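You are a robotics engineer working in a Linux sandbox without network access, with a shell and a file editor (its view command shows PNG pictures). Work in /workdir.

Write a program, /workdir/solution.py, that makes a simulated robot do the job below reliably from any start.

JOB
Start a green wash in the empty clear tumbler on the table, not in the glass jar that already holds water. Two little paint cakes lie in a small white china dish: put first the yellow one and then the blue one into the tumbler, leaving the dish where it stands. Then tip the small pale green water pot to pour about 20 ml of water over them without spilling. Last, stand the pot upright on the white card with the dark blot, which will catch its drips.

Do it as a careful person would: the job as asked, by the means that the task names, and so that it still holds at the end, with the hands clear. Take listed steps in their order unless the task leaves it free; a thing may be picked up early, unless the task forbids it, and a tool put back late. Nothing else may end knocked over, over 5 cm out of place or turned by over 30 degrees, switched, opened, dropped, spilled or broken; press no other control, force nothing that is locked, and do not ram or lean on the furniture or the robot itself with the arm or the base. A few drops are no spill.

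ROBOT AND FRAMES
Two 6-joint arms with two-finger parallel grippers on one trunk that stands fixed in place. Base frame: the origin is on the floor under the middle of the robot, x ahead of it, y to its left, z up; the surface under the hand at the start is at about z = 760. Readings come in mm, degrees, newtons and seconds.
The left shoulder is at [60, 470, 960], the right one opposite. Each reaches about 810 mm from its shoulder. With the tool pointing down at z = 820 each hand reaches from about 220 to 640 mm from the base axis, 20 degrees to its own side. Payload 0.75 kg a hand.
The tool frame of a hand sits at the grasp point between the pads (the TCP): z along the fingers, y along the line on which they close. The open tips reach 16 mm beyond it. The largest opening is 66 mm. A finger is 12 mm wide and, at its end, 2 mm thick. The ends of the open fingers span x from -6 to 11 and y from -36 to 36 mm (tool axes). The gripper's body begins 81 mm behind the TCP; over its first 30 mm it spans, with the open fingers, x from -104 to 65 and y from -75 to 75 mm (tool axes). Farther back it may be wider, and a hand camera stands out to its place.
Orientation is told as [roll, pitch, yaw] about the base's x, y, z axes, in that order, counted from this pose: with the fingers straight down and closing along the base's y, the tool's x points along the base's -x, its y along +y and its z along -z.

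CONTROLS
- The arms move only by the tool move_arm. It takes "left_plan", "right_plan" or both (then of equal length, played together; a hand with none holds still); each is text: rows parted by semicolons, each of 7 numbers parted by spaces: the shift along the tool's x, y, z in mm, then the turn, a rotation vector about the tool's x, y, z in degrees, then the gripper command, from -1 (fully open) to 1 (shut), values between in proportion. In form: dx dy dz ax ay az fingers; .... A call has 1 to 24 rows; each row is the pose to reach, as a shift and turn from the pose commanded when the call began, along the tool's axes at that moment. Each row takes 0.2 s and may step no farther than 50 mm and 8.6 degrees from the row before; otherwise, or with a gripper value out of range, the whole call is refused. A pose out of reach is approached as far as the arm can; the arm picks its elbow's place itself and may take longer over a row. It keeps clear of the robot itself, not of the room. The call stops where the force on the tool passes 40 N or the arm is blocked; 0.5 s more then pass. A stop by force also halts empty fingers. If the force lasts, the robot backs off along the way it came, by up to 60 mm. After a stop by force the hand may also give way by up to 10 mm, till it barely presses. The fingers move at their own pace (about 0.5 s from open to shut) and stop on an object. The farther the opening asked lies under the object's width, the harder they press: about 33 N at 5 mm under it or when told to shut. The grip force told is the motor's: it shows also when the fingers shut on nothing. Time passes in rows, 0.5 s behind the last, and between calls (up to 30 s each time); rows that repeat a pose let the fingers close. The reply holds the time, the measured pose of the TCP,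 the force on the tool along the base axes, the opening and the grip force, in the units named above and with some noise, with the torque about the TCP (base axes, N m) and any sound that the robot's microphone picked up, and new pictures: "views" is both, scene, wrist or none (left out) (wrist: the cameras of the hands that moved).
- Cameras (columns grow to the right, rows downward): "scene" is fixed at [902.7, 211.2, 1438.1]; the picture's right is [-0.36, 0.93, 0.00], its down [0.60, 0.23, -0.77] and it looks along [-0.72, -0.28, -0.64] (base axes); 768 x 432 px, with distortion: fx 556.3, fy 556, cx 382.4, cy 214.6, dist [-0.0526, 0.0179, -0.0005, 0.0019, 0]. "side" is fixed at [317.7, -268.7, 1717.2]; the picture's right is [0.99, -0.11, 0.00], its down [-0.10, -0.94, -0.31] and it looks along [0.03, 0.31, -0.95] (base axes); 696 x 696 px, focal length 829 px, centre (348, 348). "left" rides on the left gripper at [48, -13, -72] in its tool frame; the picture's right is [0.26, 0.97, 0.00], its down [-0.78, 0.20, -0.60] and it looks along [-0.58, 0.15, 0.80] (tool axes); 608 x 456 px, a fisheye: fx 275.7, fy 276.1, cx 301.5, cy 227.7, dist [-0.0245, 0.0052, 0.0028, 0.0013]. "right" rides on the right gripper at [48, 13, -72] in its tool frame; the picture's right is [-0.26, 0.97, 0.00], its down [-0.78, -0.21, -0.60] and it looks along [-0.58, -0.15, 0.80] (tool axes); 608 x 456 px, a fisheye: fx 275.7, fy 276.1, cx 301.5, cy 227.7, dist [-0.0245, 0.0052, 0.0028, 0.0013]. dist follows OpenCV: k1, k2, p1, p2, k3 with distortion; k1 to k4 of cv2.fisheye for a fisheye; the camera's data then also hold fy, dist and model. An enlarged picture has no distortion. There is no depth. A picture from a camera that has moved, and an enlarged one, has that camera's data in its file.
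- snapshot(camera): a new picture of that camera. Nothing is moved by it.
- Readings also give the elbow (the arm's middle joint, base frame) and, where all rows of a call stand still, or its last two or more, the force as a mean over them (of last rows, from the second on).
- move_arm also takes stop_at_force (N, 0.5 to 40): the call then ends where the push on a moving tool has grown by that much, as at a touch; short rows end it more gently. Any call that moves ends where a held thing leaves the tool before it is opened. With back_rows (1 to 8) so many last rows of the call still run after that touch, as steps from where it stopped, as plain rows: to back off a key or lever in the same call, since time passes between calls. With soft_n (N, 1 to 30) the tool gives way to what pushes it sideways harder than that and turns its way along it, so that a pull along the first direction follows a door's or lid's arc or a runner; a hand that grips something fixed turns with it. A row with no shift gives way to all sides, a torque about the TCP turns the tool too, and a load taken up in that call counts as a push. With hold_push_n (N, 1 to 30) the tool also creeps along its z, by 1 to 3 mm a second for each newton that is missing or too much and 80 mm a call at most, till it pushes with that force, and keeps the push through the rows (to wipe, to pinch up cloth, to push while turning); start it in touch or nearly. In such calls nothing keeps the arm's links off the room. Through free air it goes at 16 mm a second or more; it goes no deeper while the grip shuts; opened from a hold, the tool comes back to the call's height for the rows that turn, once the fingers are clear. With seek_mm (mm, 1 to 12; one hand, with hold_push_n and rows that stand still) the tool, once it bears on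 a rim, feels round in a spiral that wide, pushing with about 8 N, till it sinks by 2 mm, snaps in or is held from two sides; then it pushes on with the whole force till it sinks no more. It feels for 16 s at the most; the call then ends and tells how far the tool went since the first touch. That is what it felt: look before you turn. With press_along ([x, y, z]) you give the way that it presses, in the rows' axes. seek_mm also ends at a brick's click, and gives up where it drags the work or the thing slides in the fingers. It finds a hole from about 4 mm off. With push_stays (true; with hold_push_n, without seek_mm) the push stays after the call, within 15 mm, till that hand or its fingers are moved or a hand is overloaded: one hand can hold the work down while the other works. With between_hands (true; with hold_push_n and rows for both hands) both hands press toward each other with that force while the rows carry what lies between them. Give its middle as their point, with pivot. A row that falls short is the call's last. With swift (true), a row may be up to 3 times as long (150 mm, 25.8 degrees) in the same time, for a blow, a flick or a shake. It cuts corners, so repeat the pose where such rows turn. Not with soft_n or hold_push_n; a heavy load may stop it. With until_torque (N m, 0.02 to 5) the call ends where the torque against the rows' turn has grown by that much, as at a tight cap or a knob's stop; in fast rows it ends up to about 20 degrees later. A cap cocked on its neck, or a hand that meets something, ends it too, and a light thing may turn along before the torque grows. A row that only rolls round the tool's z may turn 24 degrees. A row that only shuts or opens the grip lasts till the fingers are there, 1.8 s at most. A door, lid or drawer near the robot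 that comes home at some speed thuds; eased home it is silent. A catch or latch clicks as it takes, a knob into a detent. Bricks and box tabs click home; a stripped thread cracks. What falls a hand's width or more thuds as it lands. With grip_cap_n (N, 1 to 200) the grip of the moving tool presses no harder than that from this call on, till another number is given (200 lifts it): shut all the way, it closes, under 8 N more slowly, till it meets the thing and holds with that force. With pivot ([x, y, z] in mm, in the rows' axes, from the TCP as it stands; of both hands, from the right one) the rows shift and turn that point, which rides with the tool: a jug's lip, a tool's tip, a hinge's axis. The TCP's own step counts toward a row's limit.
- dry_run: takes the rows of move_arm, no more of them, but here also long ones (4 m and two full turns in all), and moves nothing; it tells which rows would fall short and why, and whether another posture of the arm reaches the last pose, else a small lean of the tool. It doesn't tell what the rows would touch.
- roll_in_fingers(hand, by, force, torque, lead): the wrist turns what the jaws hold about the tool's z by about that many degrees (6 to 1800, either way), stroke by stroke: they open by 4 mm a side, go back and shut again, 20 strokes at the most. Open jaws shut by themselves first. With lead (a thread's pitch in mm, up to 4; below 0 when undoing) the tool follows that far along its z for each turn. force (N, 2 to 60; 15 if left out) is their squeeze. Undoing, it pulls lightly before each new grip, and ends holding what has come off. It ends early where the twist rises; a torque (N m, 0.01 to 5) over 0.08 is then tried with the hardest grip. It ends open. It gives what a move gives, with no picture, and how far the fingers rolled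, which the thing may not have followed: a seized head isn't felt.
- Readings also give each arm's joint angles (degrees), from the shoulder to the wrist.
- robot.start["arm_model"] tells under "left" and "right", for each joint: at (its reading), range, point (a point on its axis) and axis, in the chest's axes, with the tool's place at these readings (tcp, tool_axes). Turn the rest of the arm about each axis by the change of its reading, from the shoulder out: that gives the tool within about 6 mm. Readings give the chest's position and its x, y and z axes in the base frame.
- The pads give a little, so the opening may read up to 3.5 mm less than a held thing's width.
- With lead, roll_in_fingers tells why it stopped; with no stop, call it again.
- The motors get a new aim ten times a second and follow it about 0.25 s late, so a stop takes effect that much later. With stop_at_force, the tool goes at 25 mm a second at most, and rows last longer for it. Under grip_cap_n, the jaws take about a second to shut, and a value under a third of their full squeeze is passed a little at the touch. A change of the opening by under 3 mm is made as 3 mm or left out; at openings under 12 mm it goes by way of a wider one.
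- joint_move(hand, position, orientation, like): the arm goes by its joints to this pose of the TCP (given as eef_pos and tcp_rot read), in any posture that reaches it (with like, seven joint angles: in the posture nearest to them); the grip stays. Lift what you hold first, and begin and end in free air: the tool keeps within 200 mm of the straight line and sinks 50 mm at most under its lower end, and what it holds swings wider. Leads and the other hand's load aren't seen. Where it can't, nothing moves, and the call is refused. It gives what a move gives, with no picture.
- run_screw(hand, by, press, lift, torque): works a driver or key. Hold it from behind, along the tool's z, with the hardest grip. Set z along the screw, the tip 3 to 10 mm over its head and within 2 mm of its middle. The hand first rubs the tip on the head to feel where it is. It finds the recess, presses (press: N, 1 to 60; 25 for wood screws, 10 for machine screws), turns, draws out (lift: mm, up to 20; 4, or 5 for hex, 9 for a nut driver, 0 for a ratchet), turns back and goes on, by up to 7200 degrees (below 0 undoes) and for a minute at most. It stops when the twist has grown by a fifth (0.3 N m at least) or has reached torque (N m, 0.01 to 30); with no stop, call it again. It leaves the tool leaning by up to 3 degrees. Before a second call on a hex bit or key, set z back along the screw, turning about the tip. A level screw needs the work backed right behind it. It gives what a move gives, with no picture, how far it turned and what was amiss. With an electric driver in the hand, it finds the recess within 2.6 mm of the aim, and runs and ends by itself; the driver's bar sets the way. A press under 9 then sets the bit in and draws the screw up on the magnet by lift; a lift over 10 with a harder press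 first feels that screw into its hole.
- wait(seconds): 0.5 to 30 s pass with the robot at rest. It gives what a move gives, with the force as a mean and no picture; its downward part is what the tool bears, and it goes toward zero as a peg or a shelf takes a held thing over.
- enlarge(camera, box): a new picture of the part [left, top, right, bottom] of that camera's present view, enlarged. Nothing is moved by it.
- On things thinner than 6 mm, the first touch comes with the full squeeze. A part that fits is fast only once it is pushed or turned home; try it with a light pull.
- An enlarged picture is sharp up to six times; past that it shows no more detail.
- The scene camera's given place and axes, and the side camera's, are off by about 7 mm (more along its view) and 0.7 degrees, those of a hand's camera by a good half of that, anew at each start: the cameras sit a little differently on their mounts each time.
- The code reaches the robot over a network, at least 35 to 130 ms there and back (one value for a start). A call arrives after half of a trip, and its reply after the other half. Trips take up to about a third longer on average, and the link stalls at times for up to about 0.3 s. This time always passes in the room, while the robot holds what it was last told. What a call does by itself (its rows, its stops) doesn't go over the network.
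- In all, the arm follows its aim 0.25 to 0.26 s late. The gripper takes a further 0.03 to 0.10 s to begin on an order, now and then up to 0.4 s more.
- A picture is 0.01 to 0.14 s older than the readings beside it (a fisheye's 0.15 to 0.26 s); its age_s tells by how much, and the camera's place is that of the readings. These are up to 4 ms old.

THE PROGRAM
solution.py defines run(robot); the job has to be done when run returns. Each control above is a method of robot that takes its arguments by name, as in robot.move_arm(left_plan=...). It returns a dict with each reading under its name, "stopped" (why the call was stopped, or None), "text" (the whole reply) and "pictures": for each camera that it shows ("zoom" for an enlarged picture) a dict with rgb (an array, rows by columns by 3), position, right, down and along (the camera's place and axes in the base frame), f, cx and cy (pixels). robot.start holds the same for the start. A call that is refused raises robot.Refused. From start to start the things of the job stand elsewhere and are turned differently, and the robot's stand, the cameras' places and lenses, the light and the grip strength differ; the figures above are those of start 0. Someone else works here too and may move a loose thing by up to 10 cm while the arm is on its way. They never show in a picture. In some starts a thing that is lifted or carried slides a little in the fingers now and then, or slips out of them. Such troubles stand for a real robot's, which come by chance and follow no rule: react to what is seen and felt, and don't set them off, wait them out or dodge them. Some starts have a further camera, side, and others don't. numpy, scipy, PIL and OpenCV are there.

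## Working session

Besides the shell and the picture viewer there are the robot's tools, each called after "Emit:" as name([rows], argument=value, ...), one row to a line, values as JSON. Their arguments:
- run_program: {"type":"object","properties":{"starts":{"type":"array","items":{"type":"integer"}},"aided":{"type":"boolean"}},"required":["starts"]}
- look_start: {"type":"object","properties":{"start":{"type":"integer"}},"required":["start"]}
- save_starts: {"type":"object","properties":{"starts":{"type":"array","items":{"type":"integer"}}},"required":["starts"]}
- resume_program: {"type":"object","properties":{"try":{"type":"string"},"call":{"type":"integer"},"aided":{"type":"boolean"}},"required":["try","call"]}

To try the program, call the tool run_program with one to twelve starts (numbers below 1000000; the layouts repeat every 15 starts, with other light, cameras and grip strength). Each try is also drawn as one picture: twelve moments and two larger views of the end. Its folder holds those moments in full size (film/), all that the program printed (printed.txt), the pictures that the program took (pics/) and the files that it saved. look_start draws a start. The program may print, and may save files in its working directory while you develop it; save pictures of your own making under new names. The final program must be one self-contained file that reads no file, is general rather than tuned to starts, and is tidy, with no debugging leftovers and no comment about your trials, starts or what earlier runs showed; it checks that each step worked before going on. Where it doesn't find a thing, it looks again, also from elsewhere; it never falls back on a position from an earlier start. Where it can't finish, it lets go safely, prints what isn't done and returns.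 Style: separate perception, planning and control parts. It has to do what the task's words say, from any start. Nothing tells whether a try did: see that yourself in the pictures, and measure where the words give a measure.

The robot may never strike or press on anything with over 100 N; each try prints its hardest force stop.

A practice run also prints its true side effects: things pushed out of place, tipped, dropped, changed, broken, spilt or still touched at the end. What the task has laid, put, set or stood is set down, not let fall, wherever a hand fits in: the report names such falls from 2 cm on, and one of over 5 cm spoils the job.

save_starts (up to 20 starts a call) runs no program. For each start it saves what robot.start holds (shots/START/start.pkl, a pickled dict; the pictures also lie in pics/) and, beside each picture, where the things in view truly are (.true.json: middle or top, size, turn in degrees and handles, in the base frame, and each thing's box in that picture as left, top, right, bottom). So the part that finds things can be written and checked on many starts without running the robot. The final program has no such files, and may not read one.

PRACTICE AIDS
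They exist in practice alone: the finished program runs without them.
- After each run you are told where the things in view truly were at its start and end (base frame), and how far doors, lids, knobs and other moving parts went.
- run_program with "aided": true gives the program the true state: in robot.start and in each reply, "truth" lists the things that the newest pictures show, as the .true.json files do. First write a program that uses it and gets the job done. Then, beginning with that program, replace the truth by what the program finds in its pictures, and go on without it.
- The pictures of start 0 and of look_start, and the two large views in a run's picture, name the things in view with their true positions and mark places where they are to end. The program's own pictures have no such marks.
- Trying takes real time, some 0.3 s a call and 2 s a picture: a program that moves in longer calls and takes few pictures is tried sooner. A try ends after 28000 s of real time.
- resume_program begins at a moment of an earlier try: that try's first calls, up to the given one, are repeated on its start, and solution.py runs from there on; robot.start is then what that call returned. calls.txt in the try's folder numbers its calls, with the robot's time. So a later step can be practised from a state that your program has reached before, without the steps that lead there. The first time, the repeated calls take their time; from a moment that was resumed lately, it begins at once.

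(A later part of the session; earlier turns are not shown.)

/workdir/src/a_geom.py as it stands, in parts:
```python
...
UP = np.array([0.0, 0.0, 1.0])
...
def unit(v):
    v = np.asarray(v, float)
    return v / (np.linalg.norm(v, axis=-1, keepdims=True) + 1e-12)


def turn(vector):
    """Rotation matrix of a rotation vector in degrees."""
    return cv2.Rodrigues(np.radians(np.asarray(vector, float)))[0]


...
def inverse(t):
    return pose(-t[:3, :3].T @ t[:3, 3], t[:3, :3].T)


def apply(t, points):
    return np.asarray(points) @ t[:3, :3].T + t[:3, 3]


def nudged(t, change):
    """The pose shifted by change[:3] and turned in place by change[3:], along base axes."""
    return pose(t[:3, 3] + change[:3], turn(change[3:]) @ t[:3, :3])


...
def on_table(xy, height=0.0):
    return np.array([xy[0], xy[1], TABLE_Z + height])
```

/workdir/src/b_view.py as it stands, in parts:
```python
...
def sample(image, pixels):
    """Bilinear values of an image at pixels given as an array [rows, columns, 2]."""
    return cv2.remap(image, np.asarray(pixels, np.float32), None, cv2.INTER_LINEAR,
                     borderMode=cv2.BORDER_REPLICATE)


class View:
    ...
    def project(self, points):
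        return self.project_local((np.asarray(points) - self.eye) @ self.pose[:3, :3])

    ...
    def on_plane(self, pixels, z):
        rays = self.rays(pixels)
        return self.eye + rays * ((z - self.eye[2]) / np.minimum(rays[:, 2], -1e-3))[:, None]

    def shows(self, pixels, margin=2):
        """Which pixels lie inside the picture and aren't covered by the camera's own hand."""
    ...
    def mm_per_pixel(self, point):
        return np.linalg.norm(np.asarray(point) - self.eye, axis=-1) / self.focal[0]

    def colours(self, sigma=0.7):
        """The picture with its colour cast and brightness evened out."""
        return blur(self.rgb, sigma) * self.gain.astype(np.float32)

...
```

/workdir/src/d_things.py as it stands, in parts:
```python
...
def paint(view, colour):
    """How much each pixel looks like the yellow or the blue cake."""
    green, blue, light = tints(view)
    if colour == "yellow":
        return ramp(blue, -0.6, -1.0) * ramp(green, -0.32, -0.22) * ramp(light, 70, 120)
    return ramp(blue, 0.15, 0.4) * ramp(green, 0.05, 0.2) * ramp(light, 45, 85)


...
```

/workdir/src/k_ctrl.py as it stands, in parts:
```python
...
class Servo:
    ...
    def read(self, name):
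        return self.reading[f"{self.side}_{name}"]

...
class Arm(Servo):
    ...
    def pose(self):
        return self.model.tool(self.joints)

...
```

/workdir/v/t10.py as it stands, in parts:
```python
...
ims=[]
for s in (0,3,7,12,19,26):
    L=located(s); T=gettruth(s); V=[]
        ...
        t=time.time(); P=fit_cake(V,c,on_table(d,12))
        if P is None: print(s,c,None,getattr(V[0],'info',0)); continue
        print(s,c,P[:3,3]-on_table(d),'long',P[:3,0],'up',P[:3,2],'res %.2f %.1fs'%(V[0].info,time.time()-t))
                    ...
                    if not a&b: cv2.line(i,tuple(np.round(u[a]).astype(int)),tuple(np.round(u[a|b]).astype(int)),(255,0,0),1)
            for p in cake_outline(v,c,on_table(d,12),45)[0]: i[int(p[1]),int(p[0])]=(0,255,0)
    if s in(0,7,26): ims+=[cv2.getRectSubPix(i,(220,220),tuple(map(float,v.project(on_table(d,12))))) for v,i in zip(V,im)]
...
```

View /workdir/v/a.png

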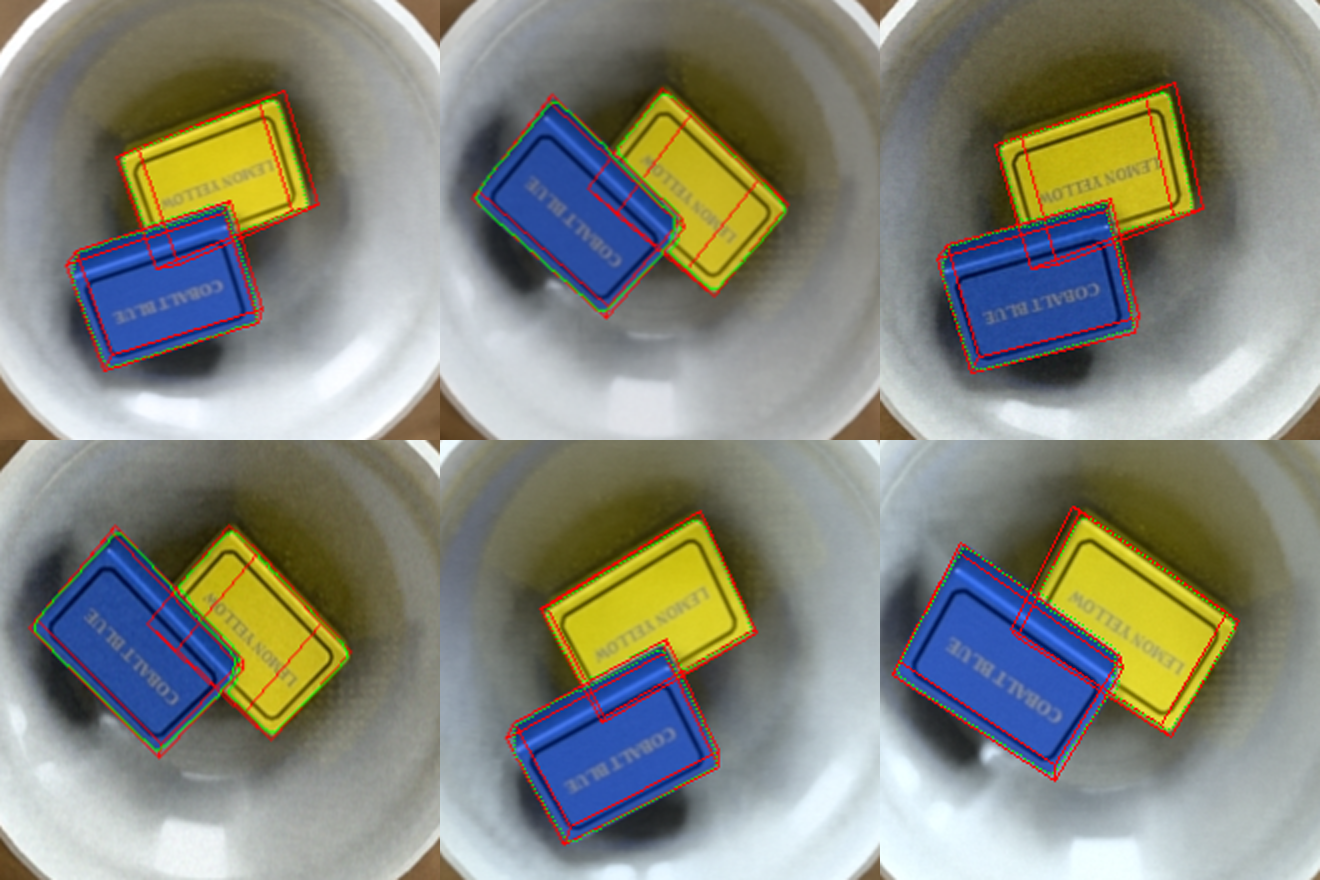

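```bash
cd /workdir; cat > src/e_cake.py <<'E'
# ======================================================================================
# Perception: the paint cakes
# ======================================================================================

CAKE_HALF = np.array([12.0, 8.0, 4.0])
CAKE_CORNERS = (np.indices((2, 2, 2)).reshape(3, -1).T * 2 - 1) * CAKE_HALF
LABEL_FRAME = np.array([[sx * x, sy * y, CAKE_HALF[2]] for sx in (-1, 1) for sy in (-1, 1)
                        for x, y in ((10.5, 5.3), (10.1, 6.1), (9.3, 6.5))])
OTHER_COLOUR = {"yellow": "blue", "blue": "yellow"}


def cake_mask(view, colour):
    """Pixels of a cake's own colour, without the glow that it casts on white china."""
    r, g, b = np.moveaxis(view.colours(1.0), -1, 0)
    strength, least = (g - b, 0.55) if colour == "yellow" else (b - r, 0.3)
    likely = paint(view, colour) > 0.5
    if likely.sum() < 20:
        return likely
    hue = (g > 0.7 * r) & (b < 0.6 * g) if colour == "yellow" else b > 1.2 * g
    mask = (hue & (strength > least * np.percentile(strength[likely], 80))).astype(np.uint8)
    return cv2.morphologyEx(mask, cv2.MORPH_CLOSE, np.ones((9, 9))) > 0


def thinned(pixels, most=120):
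    return np.asarray(pixels[::len(pixels) // most + 1], float)


def cake_marks(view, colour, near, radius):
    """Of the largest patch of a cake's colour near a point: its outline, which of that is a
    free edge, and the pixels of the dark frame printed on it. None if there is no such patch."""
    pixel = view.mm_per_pixel(near)
    outlines = cv2.findContours(cake_mask(view, colour).astype(np.uint8), cv2.RETR_EXTERNAL, cv2.CHAIN_APPROX_NONE)[0]
    outlines = [o for o in outlines if np.linalg.norm(o[:, 0].mean(0) - view.project(near)) * pixel < radius]
    outline = max(outlines, key=cv2.contourArea, default=None)
    if outline is None or cv2.contourArea(outline) * pixel ** 2 < 60:
        return None
    patch = cv2.fillPoly(np.zeros(view.hidden.shape, np.uint8), [outline], 1)
    inside = cv2.distanceTransform(patch, cv2.DIST_L2, 3) * pixel > 0.8
    light = view.colours(1.0)[..., 1 if colour == "yellow" else 2]
    width = 2 * int(0.8 / pixel) + 1
    dark = inside & (light < 0.75 * cv2.morphologyEx(light, cv2.MORPH_CLOSE, np.ones((width, width))))
    covers = cake_mask(view, OTHER_COLOUR[colour]) | view.hidden
    outline = thinned(outline[:, 0])
    away = sample(cv2.distanceTransform((~covers).astype(np.uint8), cv2.DIST_L2, 3), outline[None])[0]
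    return outline, (away * pixel > 1.5) & view.shows(outline), thinned(np.argwhere(dark)[:, ::-1], 200)


def beyond_hull(corners, pixels):
    """How far pixels lie outside the convex hull of some corners (below 0 inside)."""
    hull = corners[cv2.convexHull(corners.astype(np.float32), returnPoints=False)[:, 0]]
    along = unit(np.roll(hull, -1, 0) - hull)
    normals = np.c_[along[:, 1], -along[:, 0]]
    return np.max(pixels @ normals.T - np.sum(hull * normals, 1), axis=1)


def fit_cake(views, colour, near, radius=45.0):
    """The pose of a cake near a point, from two or more close views, or None.

    Its sides may be too dark to show their colour, so the outline may run anywhere between
    that of the upper face and that of the whole cake.
    """
    seen = [(view, *marks) for view in views if (marks := cake_marks(view, colour, near, radius))]
    if len(seen) < 2:
        return None

    def misfit(change, start):
        cake = nudged(start, change)
        corners = apply(cake, CAKE_CORNERS - 0.15 * np.sign(CAKE_CORNERS))
        axis = np.abs(start[2, :3]).argmax()
        upper = CAKE_CORNERS[:, axis] * start[2, axis] > 0
        gaps = []
        for view, outline, free, frame in seen:
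            pixels, pixel = view.project(corners), view.mm_per_pixel(near)
            whole, face = beyond_hull(pixels, outline), beyond_hull(pixels[upper], outline)
            gaps.append(pixel * (np.maximum(whole, 0) + free * (np.minimum(face, 0) + 0.1 * np.minimum(whole, 0))))
            gaps.append(pixel * beyond_hull(view.project(apply(cake, LABEL_FRAME)), frame))
        return np.concatenate(gaps + [change / 30])

    flat = seen[0][0].on_plane(seen[0][1], near[2])[:, :2]
    middle, sides, angle = cv2.minAreaRect(flat.astype(np.float32))
    yaw = turn(UP * (angle + 90 * (sides[0] < sides[1])))
    lies = [[0, 0, 0], [0, 0, 90], *(sign * np.array(lie) for sign in (1, -1)
                                     for lie in ([35, 0, 0], [90, 0, 0], [0, 35, 0], [0, 80, 0]))]
    starts = [pose([*middle, near[2]], yaw @ turn(lie)) for lie in lies]
    fits = [(least_squares(misfit, np.zeros(6), args=(start,), loss="cauchy", f_scale=0.5, max_nfev=25), start)
            for start in starts]
    fit, start = min(fits, key=lambda pair: pair[0].cost)
    views[0].info = np.percentile(np.abs(fit.fun[:-6]), 70)
    return nudged(start, fit.x) if np.percentile(np.abs(fit.fun[:-6]), 70) < 0.8 else None

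E
python - <<'E'
s=open('v/t10.py').read()
s=s.replace("(0,3,7,12,19,26)","(0,7,12,19,26)").replace("print(s,c,None,getattr(V[0],'info',0))","print(s,c,None)").replace("for p in cake_outline(v,c,on_table(d,12),45)[0]: i[int(p[1]),int(p[0])]=(0,255,0)","""mk=cake_marks(v,c,on_table(d,12),45)
            for p in mk[2]: i[int(p[1]),int(p[0])]=(0,255,0)
            if c=='yellow':
                q=v.on_plane(mk[2],P[2,3]+4); q=np.abs(apply(inverse(P),q)); print('     frame',len(q),np.median(q[(q[:,1]<4)&(q[:,0]>9),0]).round(2),np.median(q[(q[:,0]<8)&(q[:,1]>5.3),1]).round(2),end='')""")
open('v/t10.py','w').write(s)
E
python v/t10.py
```

```text
0 yellow [-5.58  0.59  8.92] long [ 0.01  1.   -0.07] up [0.16 0.07 0.98] res 0.21 0.7s
     frame 124 10.29 6.19     frame 148 10.21 6.110 blue [  5.47 -10.48  16.43] long [ 0.03  1.   -0.04] up [0.2  0.04 0.98] res 0.15 0.6s
7 yellow [-5.62  0.67  8.01] long [ 0.    1.   -0.07] up [0.18 0.07 0.98] res 0.24 0.7s
     frame 191 10.24 6.08     frame 175 10.24 6.067 blue [  5.22 -10.17  15.28] long [ 0.03  1.   -0.02] up [0.27 0.01 0.96] res 0.21 0.7s
12 yellow [-5.26  0.84  7.64] long [-0.01  1.   -0.02] up [0.14 0.02 0.99] res 0.24 0.7s
     frame 143 10.36 6.14     frame 148 10.27 6.1512 blue [  5.34 -10.19  15.62] long [0.02 1.   0.01] up [ 0.26 -0.01  0.96] res 0.22 0.6s
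19 yellow [-5.44  0.63  8.3 ] long [-0.    1.   -0.08] up [0.15 0.08 0.98] res 0.23 0.7s
     frame 139 10.22 6.16     frame 153 10.23 6.1619 blue [  5.26 -10.33  15.71] long [ 0.03  1.   -0.04] up [0.27 0.03 0.96] res 0.23 0.7s
26 yellow [-5.43  0.75  8.73] long [-0.    1.   -0.02] up [0.17 0.02 0.99] res 0.24 0.6s
     frame 154 10.37 6.08     frame 183 10.35 6.1726 blue [  5.86 -10.41  16.56] long [ 0.02  1.   -0.02] up [0.2  0.02 0.98] res 0.18 0.7s
[[ 12.59 -22.7   11.29]
 [ 14.23 -22.56  19.12]
 [ -3.07 -22.26  14.56]
 [ -1.43 -22.11  22.39]
 [ 13.15   1.29  10.73]
 [ 14.79   1.43  18.56]
 [ -2.51   1.73  14.  ]
 [ -0.87   1.87  21.83]]
```

```bash
cd /workdir; ls -la . src dev v runs | head -100
```

```text
.:
total 96
drwxr-xr-x  9 agent agent  4096 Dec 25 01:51 .
drwxr-xr-x 22 root  root   4096 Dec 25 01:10 ..
drwxr-xr-x  2 agent agent  4096 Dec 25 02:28 dev
-rwxr-xr-x  1 agent agent    48 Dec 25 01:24 mk.sh
-rw-r--r--  1 agent agent   438 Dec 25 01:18 mont.py
drwxr-xr-x  2 agent agent  4096 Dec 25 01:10 pics
drwxr-xr-x 26 agent agent  4096 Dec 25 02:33 runs
drwxr-xr-x 22 agent agent  4096 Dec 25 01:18 shots
-rw-r--r--  1 agent agent 43756 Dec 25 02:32 solution.py
drwxr-xr-x  2 agent agent  4096 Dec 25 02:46 src
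drwxr-xr-x  3 agent agent  4096 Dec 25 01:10 start0
-rw-r--r--  1 agent agent   810 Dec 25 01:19 tab.py
drwxr-xr-x  2 agent agent  4096 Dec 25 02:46 v

dev:
total 92
drwxr-xr-x 2 agent agent 4096 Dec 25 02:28 .
drwxr-xr-x 9 agent agent 4096 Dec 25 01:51 ..
-rw-r--r-- 1 agent agent 4804 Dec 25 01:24 base.py
-rw-r--r-- 1 agent agent 2240 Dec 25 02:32 dbg.py
-rw-r--r-- 1 agent agent  860 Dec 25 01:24 e1.py
-rw-r--r-- 1 agent agent 1171 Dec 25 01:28 e2.py
-rw-r--r-- 1 agent agent 2002 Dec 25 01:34 e3.py
-rw-r--r-- 1 agent agent  759 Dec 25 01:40 e4.py
-rw-r--r-- 1 agent agent 1792 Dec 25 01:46 e5.py
-rw-r--r-- 1 agent agent  894 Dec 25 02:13 e6.py
-rw-r--r-- 1 agent agent  873 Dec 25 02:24 e7.py
-rw-r--r-- 1 agent agent 1654 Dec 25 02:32 e8.py
-rw-r--r-- 1 agent agent 2160 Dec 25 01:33 hull.py
-rw-r--r-- 1 agent agent 2293 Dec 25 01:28 kin.py
-rw-r--r-- 1 agent agent 2010 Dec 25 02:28 load.py
-rw-r--r-- 1 agent agent  438 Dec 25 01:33 mont.py
-rw-r--r-- 1 agent agent 1339 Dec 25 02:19 plot.py
-rw-r--r-- 1 agent agent 3167 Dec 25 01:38 reg.py
-rw-r--r-- 1 agent agent 1010 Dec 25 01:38 t1.py
-rw-r--r-- 1 agent agent   72 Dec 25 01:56 t2.py
-rw-r--r-- 1 agent agent  666 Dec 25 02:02 t3.py
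-rw-r--r-- 1 agent agent  861 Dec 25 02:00 t4.py

runs:
total 104
drwxr-xr-x 26 agent agent 4096 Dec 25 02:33 .
drwxr-xr-x  9 agent agent 4096 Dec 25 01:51 ..
drwxr-xr-x  4 agent agent 4096 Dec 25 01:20 002_start0
drwxr-xr-x  4 agent agent 4096 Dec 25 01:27 003_start0
drwxr-xr-x  4 agent agent 4096 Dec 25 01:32 004_start0
drwxr-xr-x  4 agent agent 4096 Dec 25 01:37 005_start0
drwxr-xr-x  4 agent agent 4096 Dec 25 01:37 005_start1
drwxr-xr-x  4 agent agent 4096 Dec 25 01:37 005_start8
drwxr-xr-x  4 agent agent 4096 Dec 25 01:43 006_start0
drwxr-xr-x  4 agent agent 4096 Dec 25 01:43 006_start1
drwxr-xr-x  4 agent agent 4096 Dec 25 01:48 007_start0
drwxr-xr-x  4 agent agent 4096 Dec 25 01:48 007_start12
drwxr-xr-x  4 agent agent 4096 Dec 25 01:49 007_start14
drwxr-xr-x  4 agent agent 4096 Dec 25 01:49 007_start19
drwxr-xr-x  4 agent agent 4096 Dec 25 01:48 007_start20
drwxr-xr-x  4 agent agent 4096 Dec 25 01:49 007_start26
drwxr-xr-x  4 agent agent 4096 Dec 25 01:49 007_start3
drwxr-xr-x  4 agent agent 4096 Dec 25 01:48 007_start7
drwxr-xr-x  4 agent agent 4096 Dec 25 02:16 008_start0
drwxr-xr-x  4 agent agent 4096 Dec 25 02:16 008_start7
drwxr-xr-x  4 agent agent 4096 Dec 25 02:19 009_start0
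drwxr-xr-x  4 agent agent 4096 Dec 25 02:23 010_start0
drwxr-xr-x  4 agent agent 4096 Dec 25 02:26 011_start0
drwxr-xr-x  4 agent agent 4096 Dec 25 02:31 012_start0
drwxr-xr-x  4 agent agent 4096 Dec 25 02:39 013_start0
drwxr-xr-x  4 agent agent 4096 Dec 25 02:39 013_start7

src:
total 80
drwxr-xr-x 2 agent agent  4096 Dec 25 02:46 .
drwxr-xr-x 9 agent agent  4096 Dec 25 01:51 ..
-rw-r--r-- 1 agent agent  2907 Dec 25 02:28 a_geom.py
-rw-r--r-- 1 agent agent 12369 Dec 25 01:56 b_view.py
-rw-r--r-- 1 agent agent  4718 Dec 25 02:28 c_edge.py
-rw-r--r-- 1 agent agent  6097 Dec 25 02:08 d_things.py
-rw-r--r-- 1 agent agent  4878 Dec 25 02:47 e_cake.py
-rw-r--r-- 1 agent agent  4622 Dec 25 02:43 f_pot.py
-rw-r--r-- 1 agent agent  5292 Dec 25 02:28 h_arm.py
-rw-r--r-- 1 agent agent  8263 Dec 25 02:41 k_ctrl.py

v:
total 12344
drwxr-xr-x 2 agent agent    4096 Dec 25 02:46 .
drwxr-xr-x 9 agent agent    4096 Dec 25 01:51 ..
-rw-r--r-- 1 agent agent 1488695 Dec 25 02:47 a.png
-rw-r--r-- 1 agent agent  874209 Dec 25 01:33 b.png
-rw-r--r-- 1 agent agent    4398 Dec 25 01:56 loc0.pkl
-rw-r--r-- 1 agent agent    4398 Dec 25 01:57 loc12.pkl
-rw-r--r-- 1 agent agent    4398 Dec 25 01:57 loc14.pkl
-rw-r--r-- 1 agent agent    4398 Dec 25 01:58 loc19.pkl
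-rw-r--r-- 1 agent agent    4398 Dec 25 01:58 loc20.pkl
-rw-r--r-- 1 agent agent    4398 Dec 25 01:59 loc26.pkl
-rw-r--r-- 1 agent agent    4398 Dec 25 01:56 loc3.pkl
-rw-r--r-- 1 agent agent    4398 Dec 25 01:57 loc7.pkl
-rw-r--r-- 1 agent agent     613 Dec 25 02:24 p1.py
-rw-r--r-- 1 agent agent    2814 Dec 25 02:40 p2.py
```

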